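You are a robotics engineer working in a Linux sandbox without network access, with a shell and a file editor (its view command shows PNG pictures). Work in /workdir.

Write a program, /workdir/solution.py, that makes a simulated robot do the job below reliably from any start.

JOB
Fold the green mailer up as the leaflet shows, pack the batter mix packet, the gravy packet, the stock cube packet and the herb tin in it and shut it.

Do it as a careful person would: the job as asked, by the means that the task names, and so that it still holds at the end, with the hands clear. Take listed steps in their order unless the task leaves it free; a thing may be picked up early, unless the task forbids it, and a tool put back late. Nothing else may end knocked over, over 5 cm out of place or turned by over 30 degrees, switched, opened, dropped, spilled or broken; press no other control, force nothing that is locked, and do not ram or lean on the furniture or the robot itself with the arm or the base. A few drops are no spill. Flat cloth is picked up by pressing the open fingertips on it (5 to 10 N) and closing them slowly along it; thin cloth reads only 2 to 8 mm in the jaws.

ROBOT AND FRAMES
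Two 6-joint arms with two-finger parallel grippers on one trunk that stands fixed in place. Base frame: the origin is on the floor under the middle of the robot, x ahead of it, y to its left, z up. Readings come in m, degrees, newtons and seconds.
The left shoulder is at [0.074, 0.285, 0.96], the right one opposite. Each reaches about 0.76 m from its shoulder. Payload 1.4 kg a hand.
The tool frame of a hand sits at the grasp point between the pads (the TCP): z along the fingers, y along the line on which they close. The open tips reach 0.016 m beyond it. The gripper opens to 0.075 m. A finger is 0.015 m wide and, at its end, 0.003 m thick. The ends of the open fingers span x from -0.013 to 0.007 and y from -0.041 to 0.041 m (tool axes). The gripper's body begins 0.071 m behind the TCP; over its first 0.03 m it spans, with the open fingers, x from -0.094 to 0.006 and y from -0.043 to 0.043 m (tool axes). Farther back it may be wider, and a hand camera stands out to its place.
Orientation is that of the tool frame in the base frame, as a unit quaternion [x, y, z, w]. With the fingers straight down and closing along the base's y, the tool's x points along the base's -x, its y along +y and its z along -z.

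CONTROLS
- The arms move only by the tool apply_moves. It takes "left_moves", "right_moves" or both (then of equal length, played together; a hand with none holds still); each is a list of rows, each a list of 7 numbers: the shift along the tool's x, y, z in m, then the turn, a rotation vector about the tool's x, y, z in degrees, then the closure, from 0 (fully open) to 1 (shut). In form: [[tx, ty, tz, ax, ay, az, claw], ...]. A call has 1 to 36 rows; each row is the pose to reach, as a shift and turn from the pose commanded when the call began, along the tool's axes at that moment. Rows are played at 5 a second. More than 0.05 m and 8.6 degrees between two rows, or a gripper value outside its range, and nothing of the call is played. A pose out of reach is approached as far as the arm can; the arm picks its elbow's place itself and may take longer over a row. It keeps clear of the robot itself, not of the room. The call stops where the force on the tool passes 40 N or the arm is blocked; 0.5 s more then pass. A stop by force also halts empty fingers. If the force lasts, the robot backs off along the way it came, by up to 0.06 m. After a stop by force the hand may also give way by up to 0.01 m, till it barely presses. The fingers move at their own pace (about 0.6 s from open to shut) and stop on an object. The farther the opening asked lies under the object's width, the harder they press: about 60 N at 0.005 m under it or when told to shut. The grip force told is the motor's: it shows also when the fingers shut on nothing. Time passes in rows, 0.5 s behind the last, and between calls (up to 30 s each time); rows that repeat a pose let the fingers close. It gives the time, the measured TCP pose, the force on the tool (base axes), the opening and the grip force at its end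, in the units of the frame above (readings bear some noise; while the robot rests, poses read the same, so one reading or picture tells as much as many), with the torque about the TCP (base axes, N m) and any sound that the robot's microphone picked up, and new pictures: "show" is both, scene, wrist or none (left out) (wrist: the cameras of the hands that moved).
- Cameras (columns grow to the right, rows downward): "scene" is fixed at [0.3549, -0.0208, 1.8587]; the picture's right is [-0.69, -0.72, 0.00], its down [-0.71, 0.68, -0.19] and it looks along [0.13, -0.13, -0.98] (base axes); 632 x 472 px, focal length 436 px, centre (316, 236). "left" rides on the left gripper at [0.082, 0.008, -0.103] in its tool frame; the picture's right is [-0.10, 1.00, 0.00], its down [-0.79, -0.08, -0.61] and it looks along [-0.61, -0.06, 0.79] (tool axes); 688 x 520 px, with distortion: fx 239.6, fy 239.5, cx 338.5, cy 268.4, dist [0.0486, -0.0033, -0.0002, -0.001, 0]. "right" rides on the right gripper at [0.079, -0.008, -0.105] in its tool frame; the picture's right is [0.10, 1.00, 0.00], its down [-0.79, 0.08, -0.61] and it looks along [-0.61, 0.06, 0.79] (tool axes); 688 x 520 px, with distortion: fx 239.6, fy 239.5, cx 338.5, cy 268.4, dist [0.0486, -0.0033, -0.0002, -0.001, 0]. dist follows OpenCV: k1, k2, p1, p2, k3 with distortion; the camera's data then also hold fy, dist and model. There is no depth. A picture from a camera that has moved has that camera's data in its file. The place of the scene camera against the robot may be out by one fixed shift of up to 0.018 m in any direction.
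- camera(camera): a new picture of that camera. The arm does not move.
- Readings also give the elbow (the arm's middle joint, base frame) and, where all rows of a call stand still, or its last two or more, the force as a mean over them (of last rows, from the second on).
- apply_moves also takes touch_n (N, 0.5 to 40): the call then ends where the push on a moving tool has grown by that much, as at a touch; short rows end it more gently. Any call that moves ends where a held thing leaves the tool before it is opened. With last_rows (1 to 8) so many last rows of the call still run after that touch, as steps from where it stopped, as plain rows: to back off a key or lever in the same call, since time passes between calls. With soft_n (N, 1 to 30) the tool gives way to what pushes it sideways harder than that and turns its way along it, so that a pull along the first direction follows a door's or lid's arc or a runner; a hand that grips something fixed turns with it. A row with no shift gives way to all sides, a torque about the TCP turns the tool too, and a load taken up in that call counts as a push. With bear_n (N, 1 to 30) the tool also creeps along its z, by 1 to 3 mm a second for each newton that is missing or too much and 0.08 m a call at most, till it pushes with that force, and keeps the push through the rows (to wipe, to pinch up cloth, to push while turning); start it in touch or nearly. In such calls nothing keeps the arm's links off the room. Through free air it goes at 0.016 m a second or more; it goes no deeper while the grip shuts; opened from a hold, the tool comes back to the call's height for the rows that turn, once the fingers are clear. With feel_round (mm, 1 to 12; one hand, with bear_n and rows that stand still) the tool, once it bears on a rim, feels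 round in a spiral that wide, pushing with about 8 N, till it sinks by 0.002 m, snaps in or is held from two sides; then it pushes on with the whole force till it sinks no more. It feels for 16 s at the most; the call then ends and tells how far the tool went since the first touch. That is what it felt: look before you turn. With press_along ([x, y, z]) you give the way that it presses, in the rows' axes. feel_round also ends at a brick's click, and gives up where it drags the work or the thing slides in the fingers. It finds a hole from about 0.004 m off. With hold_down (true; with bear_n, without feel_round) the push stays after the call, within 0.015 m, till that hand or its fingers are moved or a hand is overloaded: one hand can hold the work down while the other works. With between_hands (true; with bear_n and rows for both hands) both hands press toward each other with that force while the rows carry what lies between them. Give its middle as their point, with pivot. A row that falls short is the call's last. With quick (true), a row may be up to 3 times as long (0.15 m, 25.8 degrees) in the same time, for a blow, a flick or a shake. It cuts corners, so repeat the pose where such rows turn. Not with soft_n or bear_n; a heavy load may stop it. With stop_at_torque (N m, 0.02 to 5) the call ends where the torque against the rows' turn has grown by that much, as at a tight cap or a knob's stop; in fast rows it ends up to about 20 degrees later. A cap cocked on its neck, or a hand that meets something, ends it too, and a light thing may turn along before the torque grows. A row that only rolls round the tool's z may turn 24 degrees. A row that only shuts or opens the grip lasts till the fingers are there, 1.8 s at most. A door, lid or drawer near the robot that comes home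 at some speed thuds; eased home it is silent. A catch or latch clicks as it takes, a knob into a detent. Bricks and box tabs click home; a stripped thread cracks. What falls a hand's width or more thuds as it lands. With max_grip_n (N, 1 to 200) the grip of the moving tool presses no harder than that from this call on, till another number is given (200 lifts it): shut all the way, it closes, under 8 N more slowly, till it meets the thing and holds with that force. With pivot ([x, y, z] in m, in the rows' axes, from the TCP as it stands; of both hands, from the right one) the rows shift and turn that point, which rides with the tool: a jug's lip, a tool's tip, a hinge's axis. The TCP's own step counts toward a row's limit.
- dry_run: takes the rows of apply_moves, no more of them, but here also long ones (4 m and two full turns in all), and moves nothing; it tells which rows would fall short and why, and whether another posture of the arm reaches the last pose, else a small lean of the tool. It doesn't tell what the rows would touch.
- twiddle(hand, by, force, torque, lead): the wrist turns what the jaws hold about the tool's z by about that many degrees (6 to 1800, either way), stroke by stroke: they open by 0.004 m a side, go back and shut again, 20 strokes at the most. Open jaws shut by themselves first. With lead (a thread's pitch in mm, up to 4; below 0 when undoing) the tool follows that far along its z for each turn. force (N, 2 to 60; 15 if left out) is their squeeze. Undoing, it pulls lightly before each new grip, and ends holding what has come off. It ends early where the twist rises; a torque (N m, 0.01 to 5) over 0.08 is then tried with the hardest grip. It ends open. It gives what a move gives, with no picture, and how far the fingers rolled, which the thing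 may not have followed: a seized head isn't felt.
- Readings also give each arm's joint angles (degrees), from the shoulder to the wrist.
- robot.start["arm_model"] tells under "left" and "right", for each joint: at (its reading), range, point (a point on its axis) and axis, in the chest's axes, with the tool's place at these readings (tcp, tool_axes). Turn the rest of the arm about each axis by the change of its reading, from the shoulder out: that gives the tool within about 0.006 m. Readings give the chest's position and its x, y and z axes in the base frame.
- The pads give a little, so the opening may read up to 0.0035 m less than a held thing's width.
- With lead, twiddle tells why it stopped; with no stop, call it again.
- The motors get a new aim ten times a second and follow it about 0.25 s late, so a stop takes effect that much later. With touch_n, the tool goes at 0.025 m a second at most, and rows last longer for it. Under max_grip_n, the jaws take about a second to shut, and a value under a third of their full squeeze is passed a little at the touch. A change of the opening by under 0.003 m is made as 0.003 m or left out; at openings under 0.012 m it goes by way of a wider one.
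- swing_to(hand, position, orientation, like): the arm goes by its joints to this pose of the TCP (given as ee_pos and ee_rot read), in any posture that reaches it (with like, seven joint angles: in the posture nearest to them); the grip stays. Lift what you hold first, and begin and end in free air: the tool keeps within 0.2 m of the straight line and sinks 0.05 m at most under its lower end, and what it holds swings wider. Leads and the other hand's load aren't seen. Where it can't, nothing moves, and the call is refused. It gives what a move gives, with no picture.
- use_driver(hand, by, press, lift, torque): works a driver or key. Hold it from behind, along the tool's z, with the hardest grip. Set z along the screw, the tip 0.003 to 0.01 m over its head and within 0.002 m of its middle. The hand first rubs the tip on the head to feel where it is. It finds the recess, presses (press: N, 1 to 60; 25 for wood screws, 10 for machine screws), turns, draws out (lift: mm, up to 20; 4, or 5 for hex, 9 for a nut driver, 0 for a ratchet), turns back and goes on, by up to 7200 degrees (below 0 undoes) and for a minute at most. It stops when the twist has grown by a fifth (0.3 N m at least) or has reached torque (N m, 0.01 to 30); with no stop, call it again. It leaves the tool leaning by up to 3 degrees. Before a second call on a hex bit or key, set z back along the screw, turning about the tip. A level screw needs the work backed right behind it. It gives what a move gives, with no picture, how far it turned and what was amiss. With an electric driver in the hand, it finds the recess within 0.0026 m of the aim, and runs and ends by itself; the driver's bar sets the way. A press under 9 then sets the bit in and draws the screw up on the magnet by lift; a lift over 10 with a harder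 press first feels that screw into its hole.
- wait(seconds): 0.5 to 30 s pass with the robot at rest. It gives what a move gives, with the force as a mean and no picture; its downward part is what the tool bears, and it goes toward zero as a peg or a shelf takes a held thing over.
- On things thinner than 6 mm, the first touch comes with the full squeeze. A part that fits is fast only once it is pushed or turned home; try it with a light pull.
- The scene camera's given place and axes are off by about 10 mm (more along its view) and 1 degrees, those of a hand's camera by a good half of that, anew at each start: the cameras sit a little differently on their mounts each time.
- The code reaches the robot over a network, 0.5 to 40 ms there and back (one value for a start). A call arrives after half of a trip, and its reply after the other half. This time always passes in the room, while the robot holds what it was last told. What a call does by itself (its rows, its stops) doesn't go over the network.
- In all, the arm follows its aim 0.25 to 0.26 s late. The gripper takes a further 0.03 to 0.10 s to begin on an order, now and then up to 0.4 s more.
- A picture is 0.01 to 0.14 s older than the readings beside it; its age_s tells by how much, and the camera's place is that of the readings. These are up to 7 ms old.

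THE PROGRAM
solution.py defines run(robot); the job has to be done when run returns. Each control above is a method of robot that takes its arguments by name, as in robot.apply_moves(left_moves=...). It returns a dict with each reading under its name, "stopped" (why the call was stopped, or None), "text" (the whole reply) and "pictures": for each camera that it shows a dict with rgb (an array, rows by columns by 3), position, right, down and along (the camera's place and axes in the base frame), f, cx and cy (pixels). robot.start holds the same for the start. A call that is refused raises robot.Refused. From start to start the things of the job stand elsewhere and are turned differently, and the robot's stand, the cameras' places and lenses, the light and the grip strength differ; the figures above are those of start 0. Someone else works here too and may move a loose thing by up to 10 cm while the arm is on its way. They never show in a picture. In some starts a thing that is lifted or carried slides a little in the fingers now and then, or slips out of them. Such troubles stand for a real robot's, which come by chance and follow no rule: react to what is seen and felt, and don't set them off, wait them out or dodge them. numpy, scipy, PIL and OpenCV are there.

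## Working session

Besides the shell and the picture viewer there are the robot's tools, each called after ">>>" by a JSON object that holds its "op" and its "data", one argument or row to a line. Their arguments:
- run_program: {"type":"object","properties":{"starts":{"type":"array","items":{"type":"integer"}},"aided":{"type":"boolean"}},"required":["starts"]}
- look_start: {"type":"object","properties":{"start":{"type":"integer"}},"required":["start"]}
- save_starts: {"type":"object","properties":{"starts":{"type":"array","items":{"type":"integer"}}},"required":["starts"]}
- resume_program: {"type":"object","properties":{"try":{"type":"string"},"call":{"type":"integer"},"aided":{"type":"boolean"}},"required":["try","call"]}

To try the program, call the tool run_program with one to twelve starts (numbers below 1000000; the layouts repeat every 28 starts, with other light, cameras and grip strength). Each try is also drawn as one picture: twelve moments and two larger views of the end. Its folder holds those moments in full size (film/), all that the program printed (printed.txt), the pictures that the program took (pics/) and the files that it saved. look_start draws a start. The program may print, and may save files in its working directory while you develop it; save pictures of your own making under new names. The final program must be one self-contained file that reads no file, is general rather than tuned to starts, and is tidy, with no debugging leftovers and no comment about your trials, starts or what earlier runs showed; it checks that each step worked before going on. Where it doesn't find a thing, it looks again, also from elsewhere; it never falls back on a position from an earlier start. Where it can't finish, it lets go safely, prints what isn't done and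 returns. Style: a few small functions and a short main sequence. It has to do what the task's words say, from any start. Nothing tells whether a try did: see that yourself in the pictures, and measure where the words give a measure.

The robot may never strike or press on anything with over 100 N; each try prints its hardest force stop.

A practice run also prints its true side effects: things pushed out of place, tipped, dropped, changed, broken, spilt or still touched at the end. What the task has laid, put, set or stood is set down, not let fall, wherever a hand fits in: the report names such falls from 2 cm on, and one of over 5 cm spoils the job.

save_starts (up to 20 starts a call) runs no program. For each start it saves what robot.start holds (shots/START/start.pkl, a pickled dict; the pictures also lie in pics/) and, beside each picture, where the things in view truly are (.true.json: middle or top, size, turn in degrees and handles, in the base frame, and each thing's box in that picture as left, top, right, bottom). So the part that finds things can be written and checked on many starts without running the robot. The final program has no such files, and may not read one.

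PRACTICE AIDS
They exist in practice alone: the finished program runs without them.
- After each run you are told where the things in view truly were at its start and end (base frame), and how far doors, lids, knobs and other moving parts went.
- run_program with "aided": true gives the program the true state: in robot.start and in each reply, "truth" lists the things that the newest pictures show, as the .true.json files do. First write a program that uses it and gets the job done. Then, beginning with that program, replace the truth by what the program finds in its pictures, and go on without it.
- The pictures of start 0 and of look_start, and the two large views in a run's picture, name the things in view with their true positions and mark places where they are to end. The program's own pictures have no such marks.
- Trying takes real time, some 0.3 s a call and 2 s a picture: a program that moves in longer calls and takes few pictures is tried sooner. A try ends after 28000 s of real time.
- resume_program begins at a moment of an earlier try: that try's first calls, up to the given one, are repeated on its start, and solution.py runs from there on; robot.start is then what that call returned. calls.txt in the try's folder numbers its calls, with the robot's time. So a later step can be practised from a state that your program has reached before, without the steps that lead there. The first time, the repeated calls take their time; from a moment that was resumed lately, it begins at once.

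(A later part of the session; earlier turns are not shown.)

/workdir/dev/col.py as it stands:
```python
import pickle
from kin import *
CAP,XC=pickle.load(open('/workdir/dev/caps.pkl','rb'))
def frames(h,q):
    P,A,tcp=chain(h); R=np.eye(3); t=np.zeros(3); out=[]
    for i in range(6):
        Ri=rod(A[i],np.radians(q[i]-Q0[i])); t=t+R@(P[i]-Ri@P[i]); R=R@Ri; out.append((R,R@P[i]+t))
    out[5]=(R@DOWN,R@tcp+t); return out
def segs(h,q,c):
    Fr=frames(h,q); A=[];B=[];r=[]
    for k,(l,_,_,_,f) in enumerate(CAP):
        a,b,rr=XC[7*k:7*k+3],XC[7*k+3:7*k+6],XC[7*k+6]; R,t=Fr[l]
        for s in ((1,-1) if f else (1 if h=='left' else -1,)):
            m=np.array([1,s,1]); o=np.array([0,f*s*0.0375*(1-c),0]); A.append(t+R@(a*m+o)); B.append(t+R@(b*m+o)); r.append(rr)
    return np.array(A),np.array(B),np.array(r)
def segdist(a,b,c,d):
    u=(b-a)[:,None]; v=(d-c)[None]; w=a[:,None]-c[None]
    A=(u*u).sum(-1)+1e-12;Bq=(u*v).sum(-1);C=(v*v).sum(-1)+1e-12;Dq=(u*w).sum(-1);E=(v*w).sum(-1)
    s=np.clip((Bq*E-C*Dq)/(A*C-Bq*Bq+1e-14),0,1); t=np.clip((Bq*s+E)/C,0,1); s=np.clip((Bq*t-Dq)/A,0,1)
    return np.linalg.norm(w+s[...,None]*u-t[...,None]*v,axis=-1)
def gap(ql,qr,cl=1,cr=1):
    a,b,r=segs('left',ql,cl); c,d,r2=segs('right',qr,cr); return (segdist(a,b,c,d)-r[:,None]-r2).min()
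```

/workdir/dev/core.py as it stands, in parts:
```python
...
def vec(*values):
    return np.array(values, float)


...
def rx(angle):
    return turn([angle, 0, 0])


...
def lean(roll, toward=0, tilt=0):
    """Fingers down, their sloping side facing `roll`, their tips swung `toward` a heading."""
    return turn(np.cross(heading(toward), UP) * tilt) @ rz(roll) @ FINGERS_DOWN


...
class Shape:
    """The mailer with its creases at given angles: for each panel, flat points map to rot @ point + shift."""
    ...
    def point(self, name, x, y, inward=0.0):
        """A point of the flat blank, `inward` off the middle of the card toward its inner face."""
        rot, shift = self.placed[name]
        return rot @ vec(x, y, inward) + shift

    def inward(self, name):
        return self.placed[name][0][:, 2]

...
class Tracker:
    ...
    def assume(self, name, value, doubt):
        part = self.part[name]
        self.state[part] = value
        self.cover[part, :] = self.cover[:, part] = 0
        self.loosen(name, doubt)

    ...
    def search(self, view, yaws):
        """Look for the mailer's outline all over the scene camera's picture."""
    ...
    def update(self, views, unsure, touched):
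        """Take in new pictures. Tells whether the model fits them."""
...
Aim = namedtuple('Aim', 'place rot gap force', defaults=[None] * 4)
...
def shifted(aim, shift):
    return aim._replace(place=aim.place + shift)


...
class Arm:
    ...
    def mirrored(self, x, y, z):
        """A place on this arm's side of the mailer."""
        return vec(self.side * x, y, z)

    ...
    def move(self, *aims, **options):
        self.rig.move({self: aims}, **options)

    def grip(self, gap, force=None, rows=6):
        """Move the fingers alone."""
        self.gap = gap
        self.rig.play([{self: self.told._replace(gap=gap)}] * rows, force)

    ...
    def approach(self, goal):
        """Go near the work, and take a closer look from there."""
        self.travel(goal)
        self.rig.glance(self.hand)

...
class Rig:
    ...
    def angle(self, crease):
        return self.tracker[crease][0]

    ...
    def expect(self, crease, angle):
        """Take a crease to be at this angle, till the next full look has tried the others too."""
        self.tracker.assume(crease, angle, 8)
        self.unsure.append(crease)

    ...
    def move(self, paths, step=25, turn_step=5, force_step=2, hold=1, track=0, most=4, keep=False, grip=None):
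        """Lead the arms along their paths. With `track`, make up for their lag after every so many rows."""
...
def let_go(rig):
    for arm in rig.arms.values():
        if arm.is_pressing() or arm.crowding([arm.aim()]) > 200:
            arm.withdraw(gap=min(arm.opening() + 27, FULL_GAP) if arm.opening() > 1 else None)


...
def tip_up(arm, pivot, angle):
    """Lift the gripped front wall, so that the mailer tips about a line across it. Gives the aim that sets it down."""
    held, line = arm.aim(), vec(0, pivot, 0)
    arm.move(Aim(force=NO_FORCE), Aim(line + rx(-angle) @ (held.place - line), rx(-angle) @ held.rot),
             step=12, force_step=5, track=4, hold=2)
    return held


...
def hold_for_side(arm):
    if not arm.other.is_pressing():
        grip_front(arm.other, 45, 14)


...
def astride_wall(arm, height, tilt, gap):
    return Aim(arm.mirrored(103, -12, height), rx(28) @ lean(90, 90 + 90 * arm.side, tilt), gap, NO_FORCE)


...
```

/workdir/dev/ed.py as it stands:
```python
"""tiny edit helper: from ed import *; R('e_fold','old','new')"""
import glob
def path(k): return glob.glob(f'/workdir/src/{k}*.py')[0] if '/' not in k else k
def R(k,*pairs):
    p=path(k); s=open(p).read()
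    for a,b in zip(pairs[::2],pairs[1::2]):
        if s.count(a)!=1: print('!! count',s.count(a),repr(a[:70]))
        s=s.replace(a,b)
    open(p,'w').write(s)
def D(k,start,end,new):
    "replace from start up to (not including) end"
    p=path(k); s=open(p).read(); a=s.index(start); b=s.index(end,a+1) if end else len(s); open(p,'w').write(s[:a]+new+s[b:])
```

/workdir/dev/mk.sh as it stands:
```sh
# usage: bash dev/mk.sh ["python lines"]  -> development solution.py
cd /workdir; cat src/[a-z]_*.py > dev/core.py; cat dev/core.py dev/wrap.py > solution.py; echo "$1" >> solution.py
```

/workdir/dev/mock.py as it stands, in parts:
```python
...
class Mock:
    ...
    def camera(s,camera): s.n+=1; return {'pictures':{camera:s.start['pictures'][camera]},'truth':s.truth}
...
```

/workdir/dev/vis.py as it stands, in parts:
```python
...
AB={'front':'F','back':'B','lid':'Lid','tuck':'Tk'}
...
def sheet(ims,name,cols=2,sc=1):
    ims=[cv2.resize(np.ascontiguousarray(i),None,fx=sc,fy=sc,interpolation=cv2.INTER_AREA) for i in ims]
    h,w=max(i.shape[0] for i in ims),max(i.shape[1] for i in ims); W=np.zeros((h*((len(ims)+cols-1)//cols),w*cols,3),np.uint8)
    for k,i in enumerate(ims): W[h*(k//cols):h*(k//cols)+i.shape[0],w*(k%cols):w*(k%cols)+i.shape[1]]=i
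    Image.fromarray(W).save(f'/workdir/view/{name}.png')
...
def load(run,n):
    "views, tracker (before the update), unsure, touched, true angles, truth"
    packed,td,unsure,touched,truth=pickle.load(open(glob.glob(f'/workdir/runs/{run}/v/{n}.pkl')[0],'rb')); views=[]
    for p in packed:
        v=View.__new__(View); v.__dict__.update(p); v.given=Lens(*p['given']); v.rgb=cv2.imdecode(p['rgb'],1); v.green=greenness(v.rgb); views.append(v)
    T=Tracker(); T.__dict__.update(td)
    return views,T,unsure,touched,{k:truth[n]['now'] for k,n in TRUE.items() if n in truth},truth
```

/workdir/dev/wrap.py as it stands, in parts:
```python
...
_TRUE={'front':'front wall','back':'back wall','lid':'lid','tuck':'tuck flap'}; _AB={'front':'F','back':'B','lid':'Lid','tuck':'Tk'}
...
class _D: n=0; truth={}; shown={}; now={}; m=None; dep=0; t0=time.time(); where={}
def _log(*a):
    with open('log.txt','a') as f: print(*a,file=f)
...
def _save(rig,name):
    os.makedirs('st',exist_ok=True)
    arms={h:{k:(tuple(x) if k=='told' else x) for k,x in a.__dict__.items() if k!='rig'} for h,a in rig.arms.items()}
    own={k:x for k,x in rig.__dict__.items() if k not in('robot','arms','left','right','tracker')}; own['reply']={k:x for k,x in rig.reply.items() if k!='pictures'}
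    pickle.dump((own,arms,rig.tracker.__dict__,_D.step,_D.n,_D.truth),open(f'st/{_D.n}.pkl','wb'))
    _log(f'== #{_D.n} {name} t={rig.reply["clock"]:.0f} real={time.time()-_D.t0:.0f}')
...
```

```bash
cd /workdir; f() { sed -E 's/ r\([-0-9 ]+\) F/ F/g; s/ (Lid|Tuck|LW|RW|LFe|LBe|LO|LT|LI)=[-0-9.]+//g; s/\| l\([^|]*\|/|/' | cut -c1-200; }; tail -5 runs/072_start21/log.txt | f; for r in 073 074 075; do echo == $r; tail -22 runs/${r}_start21/log.txt | grep -v " both " | f; done
```

```text
#360 squeeze | r(100 -8.5 19.1) e(-7 4 5) F(2 -1 7) g23 | M(3 1 1 y-0 t0) RFe=89.6 RBe=89.6 RO=89.5 RT=86.9 RI=78.2  
#361 both | r(107 -8.1 18.8) e(-1 4 4) F(-2 1 2) g9 | M(3 1 1 y-0 t0) F=87.4 RFe=89.6 RO=89.9 RT=70.9 RI=109.2  
#362 unload | r(105 -8.5 19.5) e(-2 4 5) F(1 -1 7) g9 | M(3 1 1 y-0 t0) F=87.4 RFe=89.6 RO=90 RT=71 RI=109.1  
#363 open | r(105 -7.8 20.2) e(-2 4 6) F(-1 -1 0) g38 | M(3 1 2 y-0 t0) F=87.4 RFe=89.6 RO=89.9 RT=69.4 RI=109.3  
#364 both | r(105 -7.8 20.2) e(-2 4 6) F(0 0 0) g38 | M(3 1 2 y-0 t0) F=87.4 RFe=89.6 RO=89.9 RT=69.4 RI=109.3  
== 073
#370 drag18 | r(103 -18.6 30.6) e(0 0 0) F(-3 2 9) g9 | M(-0 -1 1 y-0 t0) F=87.5 RFe=89.6 RO=89.8 RT=77.5 RI=102.8  
#371 unload | r(103 -18.5 30.6) e(0 0 0) F(-2 3 7) g9 | M(-0 -1 1 y-0 t0) F=87.5 RFe=89.6 RO=89.8 RT=77.5 RI=102.8  
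#372 open | r(117 -36.0 13.5) e(14 -17 -17) F(-1 3 2) g38 | M(1 -1 1 y-0 t0) B=89.2 RFe=89.6 RO=89.7 RT=80.2 RI=99.9  ['heard: click, click']
   PLATFORM! right [103. -24.  52.] 0.009
   PLATFORM! right [104. -30.  74.] 0.003
   PLATFORM cmd! right [104. -30.  74.]
   PLATFORM! right [104. -35.  95.] -0.001
   PLATFORM cmd! right [104. -35.  95.]
   PLATFORM! right [104. -34.  95.] 0.002
   PLATFORM cmd! right [104. -34.  95.]
   PLATFORM! right [104. -33.  96.] 0.006
#373 up | r(137 30.5 62.5) e(33 46 -37) F(1 8 -2) g28 | M(30 44 9 y22 t4) RFe=90.7 RO=90.5 RT=73.8 RI=105.3  
#379 down | r(140 29.0 50.2) e(39 34 -20) F(3 12 6) g30 | M(31 44 4 y22 t1) F=82.3 RFe=90.7 RO=90.5 RT=54.3 RI=117.6  
#381 press6 | r(141 27.2 45.2) e(40 32 -25) F(0 13 8) g30 | M(31 43 2 y22 t0) F=82.3 RFe=90.5 RO=90.5 RT=53.3 RI=119  
#382 press10 | r(143 25.5 42.9) e(42 30 -27) F(1 12 13) g30 | M(31 43 1 y22 t0) F=82.3 RFe=90.5 RO=90.5 RT=53.1 RI=119.3  
#383 press14 | r(142 24.7 41.9) e(41 30 -28) F(-1 13 18) g30 | M(31 42 1 y22 t0) F=82.3 RFe=90.5 RO=90.5 RT=53 RI=119.4  
#384 press18 | r(143 24.3 41.4) e(42 29 -29) F(-3 16 21) g30 | M(31 42 1 y22 t0) F=82.3 RFe=90.4 RO=90.5 RT=52.8 RI=119.4  
#385 press22 | r(143 23.6 40.6) e(42 29 -29) F(-5 18 25) g30 | M(31 42 2 y22 t0) F=82.2 RFe=90.5 RO=90.5 RT=52.4 RI=119.5  
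#386 release | r(141 31.3 67.8) e(20 46 -52) F(-4 10 -7) g31 | M(34 43 11 y23 t5) F=82.1 RFe=90.5 RO=90.5 RT=48.9 RI=119  
== 074
#365 up | r(107 -24.4 94.6) e(3 -2 -5) F(1 0 -1) g38 | M(0 0 2 y-0 t0) RFe=89.6 RO=89.9 RT=69.4 RI=109.3  
#366 turn | r(105 -14.8 103.3) e(1 -3 -2) F(2 -3 0) g38 | M(0 0 2 y-0 t0) RFe=89.6 RO=89.9 RT=69.4 RI=109.2  
#372 down | r(101 -7.0 71.6) e(-1 1 2) F(0 0 9) g38 | M(0 0 1 y-0 t0) RO=89.9 RT=69.6 RI=108.8  
#374 press8 | r(101 -7.7 69.9) e(-1 0 0) F(-1 1 12) g38 | M(0 0 1 y-0 t0) RO=89.9 RT=69.7 RI=108.7  
#375 press14 | r(102 -8.4 68.7) e(0 0 -1) F(1 1 17) g38 | M(0 0 1 y-0 t0) RO=89.8 RT=69.8 RI=108.5  
#376 press20 | r(103 -9.8 66.5) e(1 -2 -3) F(0 0 24) g38 | M(0 0 1 y-0 t0) RO=89.8 RT=70 RI=108.4  
== 075
#393 lift10 | r(100 -12.8 67.3) e(-2 -5 -3) F(4 -2 23) g37 | M(0 0 1 y-0 t0) F=88 RFe=90 RBe=90 RO=90.4 RT=80.3 RI=99  
#394 lift25 | r(100 -12.0 67.2) e(-2 -4 -3) F(4 -2 23) g37 | M(0 0 1 y-0 t0) RFe=90 RBe=90 RO=90.4 RT=80.3 RI=99  
#395 lift42 | r(102 -11.3 66.9) e(0 -3 -3) F(3 -3 23) g37 | M(0 0 1 y-0 t0) RFe=90 RBe=90 RO=90.4 RT=80.3 RI=99  
#398 under | M(0 0 1 y-0 t0) RFe=90 RBe=90 RO=90.4 RT=80.3 RI=99  
#402 roll4 | M(0 0 1 y-0 t0) RFe=90 RBe=90 RO=90.4 RT=80.3 RI=99  
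#406 roll8 | M(0 0 1 y-0 t0) RFe=90 RBe=90 RO=90.4 RT=80.3 RI=99  
#408 roll10 | M(0 0 1 y-0 t0) RFe=90 RBe=90 RO=90.4 RT=80.3 RI=99  
#410 roll12 | M(0 0 1 y-0 t0) RFe=90 RBe=90 RO=90.4 RT=80.3 RI=99  
#412 roll14 | M(0 0 1 y-0 t0) RFe=90 RBe=90 RO=90.4 RT=80.3 RI=98.9  
#413 roll15 | M(0 0 1 y-0 t0) RFe=90 RBe=90 RO=90.4 RT=80.3 RI=98.9  
#414 roll16 | M(0 0 1 y-0 t0) RFe=90 RBe=90 RO=90.4 RT=80.3 RI=98.9  
#415 roll17 | M(0 0 1 y-0 t0) RFe=90 RBe=90 RO=90.4 RT=80.3 RI=98.9  
#416 roll18 | M(0 0 1 y-0 t0) RFe=90 RBe=90 RO=90.4 RT=80.3 RI=98.9  
#417 roll19 | M(0 0 1 y-0 t0) RFe=90 RBe=90 RO=90.4 RT=80.3 RI=98.9  
#418 squeeze | M(-1 0 2 y-0 t0) RFe=89.9 RBe=89.7 RO=89.7 RT=80.4 RI=98.9  
#420 loose | M(-1 0 2 y-0 t0) F=88.1 RO=89.7 RT=80.4 RI=98.9  
#422 up | M(-1 0 2 y-0 t0) F=88.1 RO=89.7 RT=80.4 RI=98.9  
#423 seat | M(-1 0 1 y-0 t0) F=91.2 RO=89.7 RT=80.4 RI=98.9  
#424 open | M(-1 0 2 y-0 t0) F=91.2 RO=89.7 RT=80.4 RI=98.9  
#426 release | r(160 -26.2 150.8) e(-2 2 1) F(-2 1 0) g37 | M(-1 0 1 y-0 t0) F=91.2 B=89.2 RT=80.4  
```

```bash
cd /workdir; f() { sed -E 's/ r\([-0-9 ]+\) F/ F/g; s/ (Lid|Tuck|LW|RW|LFe|LBe|LO|LT|LI|RFe|RBe)=[-0-9.]+//g; s/\| l\([^|]*\|/|/' | cut -c1-200; }; head -4 runs/073_start21/log.txt | f; sed -n 5,12p runs/073_start21/solution.py | cut -c1-200;  head -16 runs/075_start21/log.txt | grep -v " both " | f; sed -n 5,12p runs/075_start21/solution.py | cut -c1-200
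```

```text
#366 up | r(104 -12.2 36.0) e(0 3 1) F(-2 0 -1) g38 | M(0 0 2 y-0 t0) F=87.4 RO=89.9 RT=69.4 RI=109.3  
#367 squeeze | r(101 -14.7 35.2) e(-3 0 0) F(0 1 -1) g9 | M(0 0 2 y-0 t0) F=87.4 RO=89.8 RT=77.4 RI=102.9  
   PLATFORM cmd! right [104. -15.  35.]
   PLATFORM cmd! right [104. -15.  35.]
    b=Bot3(robot,'/workdir/runs/072_start21/st/364.pkl'); h='right'; reframe(b)
    b.mv('up',step=10,track=2,right=((104,-15,35),None,None))
    b.play({h:[(*b.cmd[h],1)]*8},'squeeze',max_grip_n=8)
    for f in (6,12,18): b.mv(f'drag{f}',fstep=3,hold=2,keep=True,right=(None,None,None,(0,0,-f)))
    b.mv('unload',fstep=6,right=(None,None,None,(0,0,0)))
    b.play({h:[(*b.cmd[h],.5)]*4},'open')
    b.mv('up',right=[((104,-35,95),None,None),((104,-15,100),lean(170,180,20),1)]); b.both('p0')
    b.mv('down',step=6,track=2,cap=1,right=[((101,-5,80),None,None),((101,-5,70),None,None),(None,None,None,(0,0,-3))]); b.both('p1')
#365 loose | r(102 -8.7 20.3) e(-2 4 6) F(0 0 0) g19 | M(0 0 2 y-0 t0) F=87.4 RO=89.9 RT=69.4 RI=109.3  
#367 up | r(107 -10.4 32.8) e(2 0 -3) F(0 0 -2) g19 | M(0 0 2 y-0 t0) B=89.4 RO=89.9 RT=69.3 RI=109.3  
#368 seat | r(103 -11.6 29.9) e(-2 -2 8) F(1 -3 6) g9 | M(0 0 1 y-0 t0) F=87.4 RO=89.8 RT=77.7 RI=102.5  
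#369 open | r(103 -11.8 31.2) e(-2 -2 9) F(0 0 0) g37 | M(0 0 2 y-0 t0) F=87.4 RO=89.7 RT=77.8 RI=101.4  
#370 up | r(105 -23.5 94.1) e(1 -2 -6) F(-1 -1 -2) g37 | M(0 0 2 y-0 t0) RO=89.7 RT=77.8 RI=101.4  
#371 turn | r(105 -14.1 101.6) e(1 -2 -3) F(2 -3 -1) g37 | M(0 0 2 y-0 t0) RO=89.7 RT=77.8 RI=101.4  
#377 down | r(102 -9.2 70.4) e(0 -1 0) F(0 -1 4) g37 | M(0 0 1 y-0 t0) RO=89.7 RT=78.3 RI=100.9  
#379 press8 | r(103 -9.5 69.2) e(1 -2 -1) F(1 -2 9) g37 | M(0 0 1 y-0 t0) RO=89.6 RT=80.3 RI=99  ['heard: click, click']
#380 press14 | r(103 -9.9 68.4) e(1 -2 -2) F(0 0 16) g37 | M(0 0 1 y-0 t0) RO=89.6 RT=80.3 RI=99  
#381 press20 | r(105 -11.9 65.4) e(3 -4 -5) F(0 -1 22) g37 | M(0 0 1 y-0 t0) RO=89.6 RT=80.3 RI=99  
#382 unload | M(0 0 1 y-0 t0) RO=89.6 RT=80.3 RI=99  
#383 open | M(0 0 2 y-0 t0) RO=89.6 RT=80.3 RI=99  
#384 up | M(0 0 2 y-0 t0) RO=89.6 RT=80.3 RI=99  
#385  | M(0 0 2 y-0 t0) F=88 B=89.2 RO=89.6 RT=80.3 RI=99  
    b=Bot3(robot,'/workdir/runs/072_start21/st/364.pkl'); h='right'; reframe(b)
    seat(b,1); press_top(b,1)
    if angs(b)['RT']<78: return
    let_go(b,'left',70); b.mv(left=((-220,-30,130),lean(90,0,20),1)); b.both('l0'); reframe(b)
    edge_lift(b,-1,'right')
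    if angs(b)['LO']<10: return
    side_wall3(b,-1,32); b.both('l1'); seat(b,-1); b.both('l2')
    release(b,'right',(60,-20,80))
```

```bash
cd /workdir; ls runs/097_start9/st; cat >> dev/wrap.py <<'E'
def mark(*names):
    "checkpoints before these functions"
    for n in names:
        def _w(*a,_f0=globals()[n],_n=n):
            _save(a[0] if isinstance(a[0],Rig) else a[0].rig,'before '+_n)
            if STOP and re.search(STOP,'before '+_n): raise _Halt
            return _f0(*a)
        globals()[n]=_w
E
bash dev/mk.sh "RESUME='/workdir/runs/097_start9/st/323.pkl'; STOP=r' [2]\$|before squeeze'; VERBOSE=('roll_side',); mark('roll_side','squeeze_side')"
```

```text
266.pkl
292.pkl
323.pkl
384.pkl
```

>>> {"op": "resume_program", "data": {
  "try": "097_start9",
  "call": 323,
  "aided": true
}}

```text
start 9: the program ran to its end; ended at 528 s after 54 calls; force stops 0; side effects: none; picture: runs/098_start9/film.png
truly, at the start (base frame, m): green mailer middle [0.304, 0.133, 0.741], turned -74.0 degrees; batter mix packet middle [0.22, -0.234, 0.755], turned 101.0 degrees; green mailer inside top [0.307, 0.134, 0.743], turned -74.0 degrees; gravy packet middle [0.293, -0.224, 0.754], turned 96.0 degrees; stock cube packet middle [0.366, -0.213, 0.753], turned 100.0 degrees; herb tin middle [0.44, -0.202, 0.754], turned 95.0 degrees; green mailer front wall middle [0.209, 0.105, 0.741], turned to 0.0 degrees (shut 90.0, open 0.0); green mailer right front ear middle [0.248, -0.024, 0.741], turned to -0.0 degrees (shut 90.0, open 0.0); green mailer right outer wall middle [0.343, -0.003, 0.741], turned to 0.0 degrees (shut 90.0, open 0.0); small steel tray middle [0.327, -0.219, 0.746], turned 98.0 degrees; green mailer right wall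 top middle [0.353, -0.037, 0.741], turned to 0.0 degrees (shut 90.0, open 0.0); green mailer back wall middle [0.399, 0.161, 0.741], turned to -0.0 degrees (shut 90.0, open 0.0); green mailer right inner wall middle [0.363, -0.071, 0.741], turned to 0.0 degrees (shut 90.0, open 0.0); green mailer right back ear middle [0.435, 0.031, 0.741], turned to 0.0 degrees (shut 90.0, open 0.0); green mailer left front ear middle [0.172, 0.234, 0.741], turned to -0.0 degrees (shut 90.0, open 0.0); green mailer left outer wall middle [0.264, 0.268, 0.741], turned to 0.0 degrees (shut 90.0, open 0.0)
truly, at the end (base frame, m): green mailer middle [0.37, 0.196, 0.741], turned -83.0 degrees; green mailer inside top [0.374, 0.197, 0.743], turned -83.0 degrees; herb tin middle [0.44, -0.202, 0.754], turned 95.0 degrees; green mailer right inner wall middle [0.393, -0.007, 0.782], turned to 1.1 degrees (shut 90.0, open 0.0); green mailer left lid wing middle [0.455, 0.327, 0.869], turned to 19.1 degrees (shut 90.0, open 0.0); green mailer right wall top middle [0.389, 0.025, 0.767], turned to 1.1 degrees (shut 90.0, open 0.0); green mailer right front ear middle [0.344, 0.086, 0.774], turned to 87.9 degrees (shut 90.0, open 0.0); green mailer left front ear middle [0.32, 0.297, 0.774], turned to 87.0 degrees (shut 90.0, open 0.0); green mailer right outer wall middle [0.386, 0.058, 0.754], turned to 22.0 degrees (shut 90.0, open 0.0); green mailer left back ear middle [0.404, 0.308, 0.78], turned to 85.3 degrees (shut 90.0, open 0.0); green mailer left wall top middle [0.349, 0.372, 0.742], turned to 0.0 degrees (shut 90.0, open 0.0); green mailer left inner wall middle [0.345, 0.407, 0.742], turned to 0.0 degrees (shut 90.0, open 0.0); green mailer left outer wall middle [0.354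, 0.336, 0.742], turned to 0.3 degrees (shut 90.0, open 0.0); green mailer right back ear middle [0.429, 0.094, 0.78], turned to 83.6 degrees (shut 90.0, open 0.0); green mailer right lid wing middle [0.49, 0.088, 0.866], turned to 0.0 degrees (shut 90.0, open 0.0); green mailer lid middle [0.475, 0.208, 0.865], turned to -0.9 degrees (shut 90.0, open 0.0)
truly, parts that move: green mailer front wall turns from 90 (shut) to 0 (open) degrees: 0 at the start, 0 to 90.8 on the way, 87.7 at the end; green mailer right front ear turns from 90 (shut) to 0 (open) degrees: -0 at the start, -0 to 88 on the way, 87.9 at the end; green mailer right outer wall turns from 90 (shut) to 0 (open) degrees: 0 at the start, 0 to 62 on the way, 22 at the end; green mailer right wall top turns from 90 (shut) to 0 (open) degrees: 0 at the start, -0.9 to 13.1 on the way, 1.1 at the end; green mailer back wall turns from 90 (shut) to 0 (open) degrees: -0 at the start, -0 to 92 on the way, 72.6 at the end; green mailer right inner wall turns from 90 (shut) to 0 (open) degrees: 0 at the start, -0.7 to 12.1 on the way, 1.1 at the end; green mailer right back ear turns from 90 (shut) to 0 (open) degrees: 0 at the start, 0 to 83.6 on the way, 83.6 at the end; green mailer left front ear turns from 90 (shut) to 0 (open) degrees: -0 at the start, -0 to 87.4 on the way, 87 at the end
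Stopped in hold_back_upright: out of reach, approached as far as the arm can: row 2 (row 2: the arm would meet the robot's body; short by 0.005 m and 1.0 degrees)
Stopped in hold_back_upright: out of reach, approached as far as the arm can: row 2 (row 2: the arm would meet the robot's body; short by 0.011 m and 2.0 degrees)
== #377 hold_back_upright 2 t=528 real=213
```

```bash
cd /workdir; cut -c1-190 runs/098_start9/log.txt
```

```text
== #323 fold_side right 0 t=465 real=121
== #323 hold_back_upright 0 t=465 real=121
#325 LOOK l 0.94 d(-2 1 2) err(5 -10 -1)
#327 hold_back_upright l(-108 41 49) e(0 1 0) F(-1 -1 1) g34 
#328 grip l(-108 42 50) e(1 3 1) F(-1 0 0) g3 M+(-2 2 1 t0) LBe=89
#333 hold_back_upright l(-108 22 35) e(0 -1 0) F(0 -1 8) g3 B=90 
#334 hold_back_upright l(-108 21 34) e(0 -1 0) F(1 1 7) g3 
   !#335 left hand out of reach, approached as fa row 3 (row 3: the arm would meet the robot's body; short by 0.006 m and 1.0 degrees)
   !#337 left hand out of reach, approached as fa row 2 (row 2: the arm would meet the robot's body; short by 0.005 m and 1.0 degrees)
   !#339 left hand out of reach, approached as fa row 2 (row 2: the arm would meet the robot's body; short by 0.004 m and 1.0 degrees)
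   !#341 left hand out of reach, approached as fa row 2 (row 2: the arm would meet the robot's body; short by 0.005 m and 1.0 degrees)
#342 hold_back_upright l(-108 18 31) e(0 0 0) F(0 3 8) g2 
#345 withdraw<let_go l(-108 27 111) e(-1 9 5) F(0 1 0) g29 B=73 LBe=85 RO=22 
#350 LOOK slr 0.87 at(376 183 -86) err(6 -11 -1)
== #350 hold_back_upright 1 t=496 real=167
#352 LOOK l 0.94 d(-1 1 1) err(6 -11 -1)
#354 hold_back_upright l(-109 38 48) e(0 -1 -1) F(1 -2 0) g34 
#355 grip l(-109 39 49) e(0 0 0) F(0 -2 1) g3 M+(-2 0 2 t0) LBe=89
#360 hold_back_upright l(-108 20 32) e(1 -1 0) F(0 -1 7) g3 B=90 
#361 hold_back_upright l(-108 19 32) e(0 -1 0) F(-1 2 5) g3 
   !#362 left hand out of reach, approached as fa row 3 (row 3: the arm would meet the robot's body; short by 0.01 m and 2.0 degrees)
   !#364 left hand out of reach, approached as fa row 2 (row 2: the arm would meet the robot's body; short by 0.009 m and 2.0 degrees)
   !#366 left hand out of reach, approached as fa row 2 (row 2: the arm would meet the robot's body; short by 0.011 m and 2.0 degrees)
   !#368 left hand out of reach, approached as fa row 2 (row 2: the arm would meet the robot's body; short by 0.011 m and 2.0 degrees)
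#369 hold_back_upright l(-108 17 30) e(0 0 0) F(1 3 7) g3 
#372 withdraw<let_go l(-108 25 108) e(0 8 3) F(-1 -1 0) g30 B=73 LBe=85 
#377 LOOK slr 0.88 at(376 185 -85) err(6 -11 -2)
== #377 hold_back_upright 2 t=528 real=213
```

```bash
cd /workdir/dev; python3 - <<'E'
from ed import *
D('e','def hold_back_upright(','def hold_for_side(','''def hold_back_upright(rig, effort):
    """Pull the back wall up by its left ear, and press that ear down on the floor."""
    def at(angle):
        return Aim(rig.shape({'back': angle}).point('left back ear', -146, 103), lean(90, 90, 38))

    arm = rig.left
    let_go(rig)
    arm.approach(shifted(at(rig.angle('back')), vec(0, -28, 68))._replace(gap=34))
    start = min(rig.angle('back'), 75)
    arm.move(at(start), step=15, track=3)
    arm.grip(0, 14)
    arm.move(*(at(angle)._replace(force=vec(0, -1, -5 - effort)) for angle in np.linspace(start, 91 + 3 * effort, 3)),
             step=5, force_step=4, track=2, most=2, hold=2)
    rig.expect('back', 89)


''')
D('e','def pushing_side(','def astride_wall(','''SIDE_CREASING = (   # the angles of the outer wall, top and inner wall; the finger's lever, tilt, gap and force
    (30, 10, 8, 42, 42, 0, 2), (45, 12, 9, 42, 33, 0, 2), (60, 10, 8, 40, 27, 0, 2), (75, 9, 7, 34, 25, 0, 2),
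    (90, 12, 9, 30, 25, 0, 4), (90, 30, 11, 30, 25, 0, 6), (90, 55, 10, 30, 25, 0, 4))
SIDE_ROLLING = (
    (60, 30, 3, 42, 27, 15, 1), (75, 35, 5, 42, 25, 35, 2), (90, 42, 8, 42, 24, 54, 3), (90, 56, 10, 42, 24, 60, 3),
    (90, 70, 10, 42, 20, 64, 4), (90, 86, 10, 42, 18, 66, 4), (90, 100, 10, 42, 15, 66, 4), (90, 100, 25, 42, 12, 63, 3),
    (90, 96, 42, 42, 8, 58, 3), (90, 92, 60, 44, 4, 46, 3))


def pushing_side(arm, outer_angle, top_angle, inner_angle, lever, tilt, gap=0, force=0):
    """The jaws across a side wall, one finger pushing on its inner wall, the hand leaning clear of the lid."""
    inner = arm.hand + ' inner'
    shape = Shape({arm.hand + ' outer': outer_angle, arm.hand + ' top': top_angle, inner: inner_angle})
    rot = rx(np.interp(outer_angle, [30, 75], [0, WALL_LEAN])) @ lean(90, 90 + 90 * arm.side, tilt)
    place = shape.point(inner, arm.side * (180 + lever), np.interp(outer_angle, [30, 75], [-35, -12]), -2)
    return Aim(place - arm.side * gap / 2 * rot[:, 1], rot, gap, force * shape.inward(inner))


def expect_side(rig, arm, outer_angle, top_angle, inner_angle):
    rig.expect(arm.hand + ' outer', outer_angle)
    rig.tracker.assume(arm.hand + ' top', top_angle, 4)
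    rig.tracker.assume(arm.hand + ' inner', inner_angle, 4)


def crease_side(rig, arm, effort):
    """Tip the mailer to get a finger under its flat side, push that upright, and start the fold at its top."""
    under = pushing_side(arm, 4.5, 0, 0, 42, 50)
    hold_for_side(arm)
    arm.approach(shifted(under, arm.mirrored(45, 0, 55)))
    arm.move(shifted(under, arm.mirrored(40, 0, 2)), step=15, track=3)
    held = tip_up(arm.other, 66.5, 20 + 2 * effort)
    arm.move(shifted(under, arm.mirrored(-4 * effort, 0, 0)), step=10, track=3, most=2)
    expect_side(rig, arm, 48, 26, 2)
    rig.move({arm: [pushing_side(arm, 10, 4, 3, 42, 50, 0, 2)], arm.other: [held]}, step=8, force_step=3)
    arm.move(*(pushing_side(arm, *row) for row in SIDE_CREASING), step=10, turn_step=8, track=3, hold=4)
    arm.move(pushing_side(arm, 75, 30, 0, 38, 25), pushing_side(arm, 50, 15, 0, 42, 30), Aim(arm.mirrored(225, -30, 120)),
             step=20, turn_step=8, force_step=4, hold=0)


def roll_side(rig, arm):
    """Push the side up by its inner wall, and bend that over the ears between the open jaws."""
    beside = pushing_side(arm, min(rig.angle(arm.hand + ' outer'), 55) - 14, 26, 2, 42, 32)
    arm.approach(shifted(beside, arm.mirrored(40, 0, 25)))
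    arm.move(beside, grip=15, hold=0)
    expect_side(rig, arm, 50, 55, 45)
    arm.move(*(pushing_side(arm, *row) for row in SIDE_ROLLING), step=10, turn_step=8, track=2, hold=0)


''')
R('e','''def hold_back_upright(''','''WALL_LEAN = 24


def hold_back_upright(''','rx(28) @ lean(90, 90 + 90 * arm.side, tilt), gap','rx(WALL_LEAN) @ lean(90, 90 + 90 * arm.side, tilt), gap',
'''    for part, angle in (('outer', 90), ('top', 81), ('inner', 98)):
        rig.tracker.assume(f'{arm.hand} {part}', angle, 3)
''','''    expect_side(rig, arm, 90, 81, 98)
''',"> 11, crease_outer_wall, arm","> 20, crease_side, arm")
E
cd ..; bash dev/mk.sh "RESUME='/workdir/runs/092_start9/st/266.pkl'; STOP=r' [2]\$|fold_side .* 1'; VERBOSE=('crease_side','roll_side','squeeze_side',); mark('roll_side','squeeze_side')"
```

```text
(no output)
```

>>> {"op": "resume_program", "data": {
  "try": "092_start9",
  "call": 266,
  "aided": true
}}

```text
start 9: the program ran to its end; ended at 529 s after 106 calls; force stops 0; side effects: none; picture: runs/099_start9/film.png
truly, at the start (base frame, m): green mailer middle [0.304, 0.133, 0.741], turned -74.0 degrees; batter mix packet middle [0.22, -0.234, 0.755], turned 101.0 degrees; green mailer inside top [0.307, 0.134, 0.743], turned -74.0 degrees; gravy packet middle [0.293, -0.224, 0.754], turned 96.0 degrees; stock cube packet middle [0.366, -0.213, 0.753], turned 100.0 degrees; herb tin middle [0.44, -0.202, 0.754], turned 95.0 degrees; green mailer front wall middle [0.209, 0.105, 0.741], turned to 0.0 degrees (shut 90.0, open 0.0); green mailer right front ear middle [0.248, -0.024, 0.741], turned to -0.0 degrees (shut 90.0, open 0.0); green mailer right outer wall middle [0.343, -0.003, 0.741], turned to 0.0 degrees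 (shut 90.0, open 0.0); small steel tray middle [0.327, -0.219, 0.746], turned 98.0 degrees; green mailer right wall top middle [0.353, -0.037, 0.741], turned to 0.0 degrees (shut 90.0, open 0.0); green mailer back wall middle [0.399, 0.161, 0.741], turned to -0.0 degrees (shut 90.0, open 0.0); green mailer right inner wall middle [0.363, -0.071, 0.741], turned to 0.0 degrees (shut 90.0, open 0.0); green mailer right back ear middle [0.435, 0.031, 0.741], turned to 0.0 degrees (shut 90.0, open 0.0); green mailer left front ear middle [0.172, 0.234, 0.741], turned to -0.0 degrees (shut 90.0, open 0.0); green mailer left outer wall middle [0.264, 0.268, 0.741], turned to 0.0 degrees (shut 90.0, open 0.0)
truly, at the end (base frame, m): green mailer middle [0.364, 0.194, 0.741], turned -89.0 degrees; green mailer inside top [0.368, 0.194, 0.743], turned -89.0 degrees; herb tin middle [0.44, -0.202, 0.754], turned 95.0 degrees; green mailer right wall top middle [0.366, 0.042, 0.794], turned to 30.1 degrees (shut 90.0, open 0.0); green mailer right inner wall middle [0.365, 0.07, 0.811], turned to 74.5 degrees (shut 90.0, open 0.0); green mailer left lid wing middle [0.461, 0.315, 0.869], turned to 19.1 degrees (shut 90.0, open 0.0); green mailer left front ear middle [0.325, 0.3, 0.774], turned to 87.0 degrees (shut 90.0, open 0.0); green mailer right outer wall middle [0.365, 0.064, 0.766], turned to 48.8 degrees (shut 90.0, open 0.0); green mailer left back ear middle [0.41, 0.302, 0.78], turned to 85.2 degrees (shut 90.0, open 0.0); green mailer right lid wing middle [0.472, 0.074, 0.867], turned to -1.5 degrees (shut 90.0, open 0.0); green mailer right front ear middle [0.327, 0.088, 0.774], turned to 89.4 degrees (shut 90.0, open 0.0); green mailer left wall top middle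 [0.362, 0.371, 0.742], turned to 0.0 degrees (shut 90.0, open 0.0); green mailer left outer wall middle [0.362, 0.335, 0.742], turned to 0.2 degrees (shut 90.0, open 0.0); green mailer right back ear middle [0.412, 0.086, 0.78], turned to 83.6 degrees (shut 90.0, open 0.0); green mailer left inner wall middle [0.362, 0.406, 0.742], turned to 0.0 degrees (shut 90.0, open 0.0); green mailer lid middle [0.469, 0.195, 0.866], turned to -0.4 degrees (shut 90.0, open 0.0)
truly, parts that move: green mailer front wall turns from 90 (shut) to 0 (open) degrees: 0 at the start, 0 to 90.2 on the way, 87.9 at the end; green mailer right front ear turns from 90 (shut) to 0 (open) degrees: -0 at the start, -0 to 103.9 on the way, 89.4 at the end; green mailer right outer wall turns from 90 (shut) to 0 (open) degrees: 0 at the start, 0 to 90.8 on the way, 48.8 at the end; green mailer right wall top turns from 90 (shut) to 0 (open) degrees: 0 at the start, 0 to 56.3 on the way, 30.1 at the end; green mailer back wall turns from 90 (shut) to 0 (open) degrees: -0 at the start, -0 to 92 on the way, 72.8 at the end; green mailer right inner wall turns from 90 (shut) to 0 (open) degrees: 0 at the start, -0.1 to 132.9 on the way, 74.5 at the end; green mailer right back ear turns from 90 (shut) to 0 (open) degrees: 0 at the start, 0 to 94.2 on the way, 83.6 at the end; green mailer left front ear turns from 90 (shut) to 0 (open) degrees: -0 at the start, -0 to 87.4 on the way, 87 at the end
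Stopped in fold_side: stopped in row 6 (right hand): the arm was blocked; the commanded pose is now the measured one
== #372 fold_side right 1 t=529 real=251
```

```bash
cd /workdir; cut -c1-190 runs/099_start9/log.txt | sed -n '11,200p'
```

```text
#279 tip_up l(-42 -55 89) e(0 -4 2) F(0 -1 0) g2 M+(1 -5 0 t21) 
     #280 r(236 -35 13) e(-2 0 4) F(0 -1 1) g0 M+(0 -1 0 t21)
     #281 r(225 -36 7) e(3 -1 -1) F(3 -1 1) g0 M+(-3 -1 1 t21)
#281 crease_side r(225 -36 7) e(3 -1 -1) F(3 -1 1) g0 M+(0 0 0 t21) 
     #282 r(219 -35 25) e(0 0 0) F(0 0 -2) g0 l(-46 -80 41) e(-4 -6 0) F(-3 0 14) g2 M+(-2 -1 0 t0) RO=12 RT=7 RI=7
#282 crease_side r(219 -35 25) e(0 0 0) F(0 0 -2) g0 l(-46 -80 41) e(-4 -6 0) F(-3 0 14) g2 
     #283 r(204 -35 54) e(-3 0 3) F(2 -1 -2) g0 F=90 RO=21 RT=12 RI=12
     #284 r(191 -35 76) e(-2 -2 2) F(2 -1 -1) g0 RO=35 RT=10 RI=9
     #285 r(176 -31 90) e(-1 -4 -1) F(2 -1 0) g0 RO=46
     #286 r(153 -21 102) e(-1 -1 -1) F(1 0 -2) g0 RFe=88 RO=60 RT=8 RI=7
     #287 r(132 -14 106) e(5 -2 1) F(3 -3 0) g0 RO=72
     #288 r(98 -9 102) e(0 3 0) F(5 -1 1) g0 RFe=90 RBe=92 RO=90 RT=10
     #289 r(87 -9 93) e(5 3 2) F(7 -3 7) g0 RFe=93 RBe=94 RT=22 RI=24
     #290 r(83 -9 88) e(7 3 3) F(8 -3 9) g0 RFe=101 RT=15 RI=46
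     #291 r(82 -9 87) e(6 3 2) F(7 -2 10) g0 RFe=104 RI=50
#291 crease_side r(82 -9 87) e(6 3 2) F(7 -2 10) g0 
     #292 r(223 -24 120) e(-2 6 0) F(-1 2 0) g0 RFe=90 RO=48 RT=8 RI=22
#292 crease_side r(223 -24 120) e(-2 6 0) F(-1 2 0) g0 
#295 LOOK sr 0.86 at(373 182 -91) err(5 -8 -2) RBe~87/94 RO~44/48
== #295 hold_back_upright 0 t=430 real=86
#298 withdraw<let_go l(-41 -54 114) e(0 7 -2) F(0 -1 0) g30 F=88 RBe=84 
#300 LOOK l 0.97 d(0 3 2) err(5 -9 -1)
#302 hold_back_upright l(-109 52 55) e(0 3 1) F(1 0 1) g33 
#303 grip l(-109 53 55) e(0 4 2) F(0 0 1) g2 M+(-3 2 1 t0) LBe=90
#308 hold_back_upright l(-108 39 51) e(0 14 13) F(0 -4 18) g2 M+(2 -3 1 t0) B=65 
#311 LOOK sr 0.85 at(373 183 -88) err(6 -8 -1) B~65/65
== #311 hold_back_upright 1 t=451 real=115
#312 withdraw<let_go l(-105 46 53) e(0 17 16) F(0 -6 11) g2 
#314 withdraw<let_go l(-105 38 119) e(1 9 7) F(-1 -1 -2) g29 LBe=85 
#316 LOOK l 0.94 d(-3 1 0) err(5 -11 -1)
#318 hold_back_upright l(-108 47 55) e(0 3 3) F(0 0 1) g34 
#319 grip l(-108 48 55) e(1 4 3) F(-1 -1 1) g2 M+(-3 1 1 t0) LBe=90
#324 hold_back_upright l(-108 21 34) e(0 -2 -1) F(1 -2 15) g3 B=92 LW=19 
#327 LOOK sr 0.84 at(375 184 -88) err(6 -9 -2) B~91/92
== #327 before roll_side t=469 real=139
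#329 LOOK r 0.90 d(1 0 0) err(6 -9 -2)
     #330 r(196 -44 70) e(4 -9 -5) F(0 -3 1) g0
#330 roll_side r(196 -44 70) e(4 -9 -5) F(0 -3 1) g0 
     #331 r(178 -32 83) e(1 -2 -2) F(-1 2 -1) g6
     #332 r(161 -28 93) e(-1 -4 -1) F(0 0 -1) g10 RO=54
     #333 r(146 -20 102) e(-1 -1 -1) F(1 -1 0) g16 RO=64
     #334 r(130 -16 105) e(-1 -4 2) F(2 -2 1) g29 M+(1 2 0 t0) RO=74 RI=25
     #335 r(112 -10 98) e(-2 -2 0) F(3 -1 2) g42 RBe=89 RW=-3 RO=80 RT=16 RI=38
     #336 r(101 -8 87) e(3 -1 -3) F(5 -2 2) g54 RO=85 RT=21 RI=48
     #337 r(97 -8 78) e(5 -1 0) F(3 -2 4) g60 RI=58
     #338 r(95 -9 63) e(4 -1 -5) F(4 -3 3) g63 RO=88 RI=78
     #339 r(95 -8 52) e(4 0 -4) F(1 -1 3) g66 RI=92
     #340 r(94 -7 45) e(0 1 0) F(1 -2 2) g66 RI=99
     #341 r(96 -6 38) e(-4 4 6) F(0 -2 2) g58 RI=113
     #342 r(104 -7 29) e(2 4 2) F(0 -1 1) g46 RO=90 RI=133
#342 roll_side r(104 -7 29) e(2 4 2) F(0 -1 1) g46 
== #342 before squeeze_side t=486 real=176
     #343 r(93 -8 27) e(-10 4 2) F(1 -2 0) g34 RT=19
#343 squeeze_side r(93 -8 27) e(-10 4 2) F(1 -2 0) g34 
#344 grip r(101 -9 27) e(-2 3 2) F(2 0 2) g17 RT=39 RI=130
     #345 r(104 -10 27) e(1 2 0) F(1 0 -1) g8 RT=56 RI=123
#345 squeeze_side r(104 -10 27) e(1 2 0) F(1 0 -1) g8 
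#346 grip r(103 -10 28) e(0 2 1) F(2 -2 0) g19 RT=52 RI=120
#348 seat_side r(103 -11 36) e(0 1 -2) F(-1 1 -2) g19 
#349 grip r(103 -12 38) e(0 0 0) F(-1 2 0) g10 RI=123
#350 seat_side r(103 -12 34) e(0 0 12) F(1 -1 9) g10 RT=56 
#353 withdraw<seat_side r(102 -10 100) e(-1 2 3) F(1 -1 -1) g38 RO=52 RT=30 RI=75 
#355 LOOK r 0.66 d(-15 0 0) err(5 -24 -1)
#357 press_on<seat_side r(101 -2 82) e(-1 3 2) F(0 1 1) g38 
#360 press_on<seat_side r(100 -3 72) e(-2 2 2) F(1 0 1) g38 RI=81 
   !#361 stopped stopped in row 6 (right hand): the arm was blocked; the commanded pose is now the measured one
   !#361 the right forearm leant on something, up 
#361 press_on<seat_side r(96 6 71) e(0 0 0) F(1 -1 1) g38 RT=34 RI=86 
   !#362 the right forearm leant on something, up 
   !#363 the right forearm leant on something, up 
#364 withdraw<let_go l(-119 31 112) e(0 7 3) F(0 1 -1) g30 LBe=85 RBe=86 
#367 withdraw<let_go r(94 9 140) e(-2 3 -6) F(-1 0 -2) g65 M+(-1 -6 -3 t0) RBe=84 RO=49 RT=30 RI=74 
#368 travel<stand_back l(-170 -14 165) e(0 -4 -5) F(0 -3 -1) g0 B=73 
#372 LOOK slr 0.78 at(372 184 -90) err(8 -10 -1) RO~44/49
== #372 fold_side right 1 t=529 real=251
```

```bash
cd /workdir/dev; python3 - <<'E'
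from vis import *
tr={}
for f in glob.glob('/workdir/shots/0/**/*.true.json',recursive=True):
    j=json.load(open(f)); j=j if isinstance(j,list) else j.get('things',j)
    for t in j: tr[t['name']]=t
for n,t in tr.items():
    if 'right' in n or 'left' not in n: print(n,{k:v for k,v in t.items() if k not in('name','box','centre','yaw','tilt')})
E
```

```text
green mailer {'size': [0.216, 0.133, 0.003], 'foot_top_z': [0.74, 0.743]}
batter mix packet {'size': [0.085, 0.048, 0.022], 'foot_top_z': [0.744, 0.766]}
green mailer inside {'top': [0.44, 0.118, 0.743], 'size': [0.172, 0.106]}
gravy packet {'size': [0.075, 0.042, 0.021], 'foot_top_z': [0.744, 0.765]}
stock cube packet {'size': [0.07, 0.034, 0.019], 'foot_top_z': [0.744, 0.763]}
herb tin {'size': [0.058, 0.04, 0.02], 'foot_top_z': [0.744, 0.764]}
green mailer right front ear {'handles': [[0.35, -0.046, 0.741]], 'moves': 'turns', 'axis': [-1.0, -0.05, 0.0], 'pivot': [0.341, 0.008, 0.741], 'now': -0.0, 'shut_open': [90.0, 0.0]}
green mailer front wall {'moves': 'turns', 'axis': [-0.05, 1.0, 0.0], 'pivot': [0.37, 0.115, 0.741], 'now': 0.0, 'shut_open': [90.0, 0.0]}
green mailer right outer wall {'moves': 'turns', 'axis': [-1.0, -0.05, 0.0], 'pivot': [0.441, 0.01, 0.741], 'now': 0.0, 'shut_open': [90.0, 0.0]}
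green mailer right wall top {'moves': 'turns', 'axis': [-1.0, -0.05, 0.0], 'pivot': [0.444, -0.055, 0.741], 'now': 0.0, 'shut_open': [90.0, 0.0]}
green mailer right inner wall {'handles': [[0.447, -0.118, 0.741]], 'moves': 'turns', 'axis': [-1.0, -0.05, 0.0], 'pivot': [0.445, -0.062, 0.741], 'now': 0.0, 'shut_open': [90.0, 0.0]}
green mailer right back ear {'handles': [[0.537, -0.037, 0.741]], 'moves': 'turns', 'axis': [-1.0, -0.05, 0.0], 'pivot': [0.541, 0.018, 0.741], 'now': 0.0, 'shut_open': [90.0, 0.0]}
green mailer back wall {'moves': 'turns', 'axis': [0.05, -1.0, 0.0], 'pivot': [0.502, 0.121, 0.741], 'now': -0.0, 'shut_open': [90.0, 0.0]}
```

```bash
cd /workdir/dev; python3 - <<'E'
from vis import *
ims=[]
for n in (329,):
    views,T,u,t,A,tr=load('099_start9',n); T.update(views,u,t)
    ims+=[cv2.resize(v.rgb[::-1,::-1][130:500,180:620],None,fx=2.5,fy=2.5,interpolation=cv2.INTER_CUBIC) for v in views]
    print({AB[k]:v for k,v in A.items()})
sheet(ims,'hb',cols=1)
E
```

```text
{'F': 87.8, 'B': 92.0, 'Lid': 0.2, 'Tk': -1.2, 'LFe': 87.0, 'LBe': 89.3, 'LW': 19.0, 'LO': 0.2, 'LT': 0.0, 'LI': 0.0, 'RFe': 89.3, 'RBe': 83.6, 'RW': 0.0, 'RO': 47.6, 'RT': 8.4, 'RI': 22.2}
```

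View /workdir/view/hb.png

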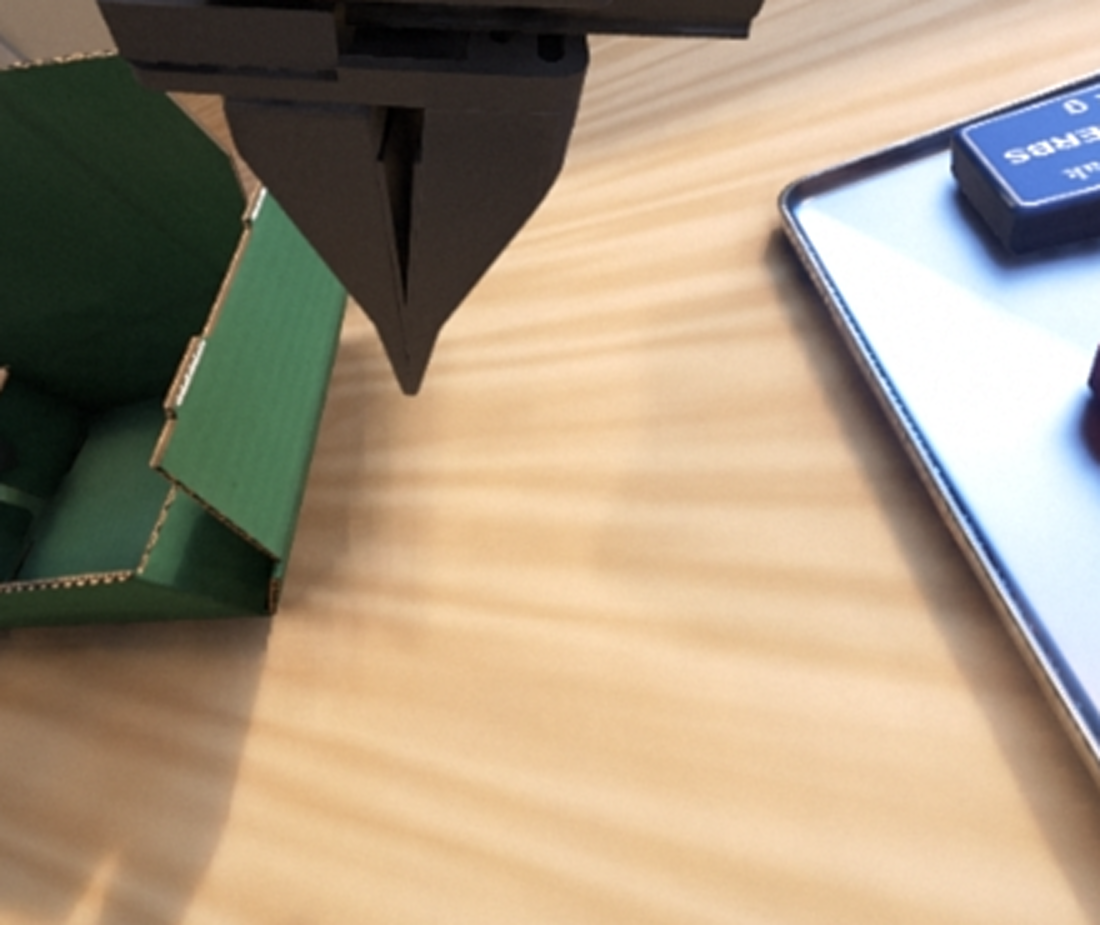

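```bash
cd /workdir; cat >> dev/wrap.py <<'E'
def snap(rig,name,cams=('scene','left','right')):
    "pictures for the developer alone"
    t={}
    for c in cams:
        im=rig.robot.camera(camera=c)['pictures'][c]['rgb']; t.update(_D.now); cv2.imwrite(f'snap_{name}_{c}.png',(im if c=='scene' else im[::-1,::-1])[...,::-1])
    _log('SNAP',name,' '.join(f"{_AB[k]}={t[n]['now']}" for k,n in _TRUE.items() if n in t))
E
bash dev/mk.sh "RESUME='/workdir/runs/092_start9/st/266.pkl'
def crease_side(rig, arm, effort):
    under = pushing_side(arm, 4.5, 0, 0, 42, 50)
    hold_for_side(arm)
    arm.approach(shifted(under, arm.mirrored(45, 0, 55)))
    arm.move(shifted(under, arm.mirrored(40, 0, 2)), step=15, track=3)
    held = tip_up(arm.other, 66.5, 20 + 2 * effort)
    arm.move(shifted(under, arm.mirrored(-4 * effort, 0, 0)), step=10, track=3, most=2)
    rig.move({arm: [pushing_side(arm, 10, 4, 3, 42, 50, 0, 2)], arm.other: [held]}, step=8, force_step=3)
    arm.move(*(pushing_side(arm, *row) for row in SIDE_CREASING[:5]), step=10, turn_step=8, track=3, hold=1); snap(rig,'a')
    arm.move(*(pushing_side(arm, *row) for row in SIDE_CREASING[5:]), step=10, turn_step=8, track=3, hold=4); snap(rig,'b')
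    raise _Halt
"
```

```text
(no output)
```

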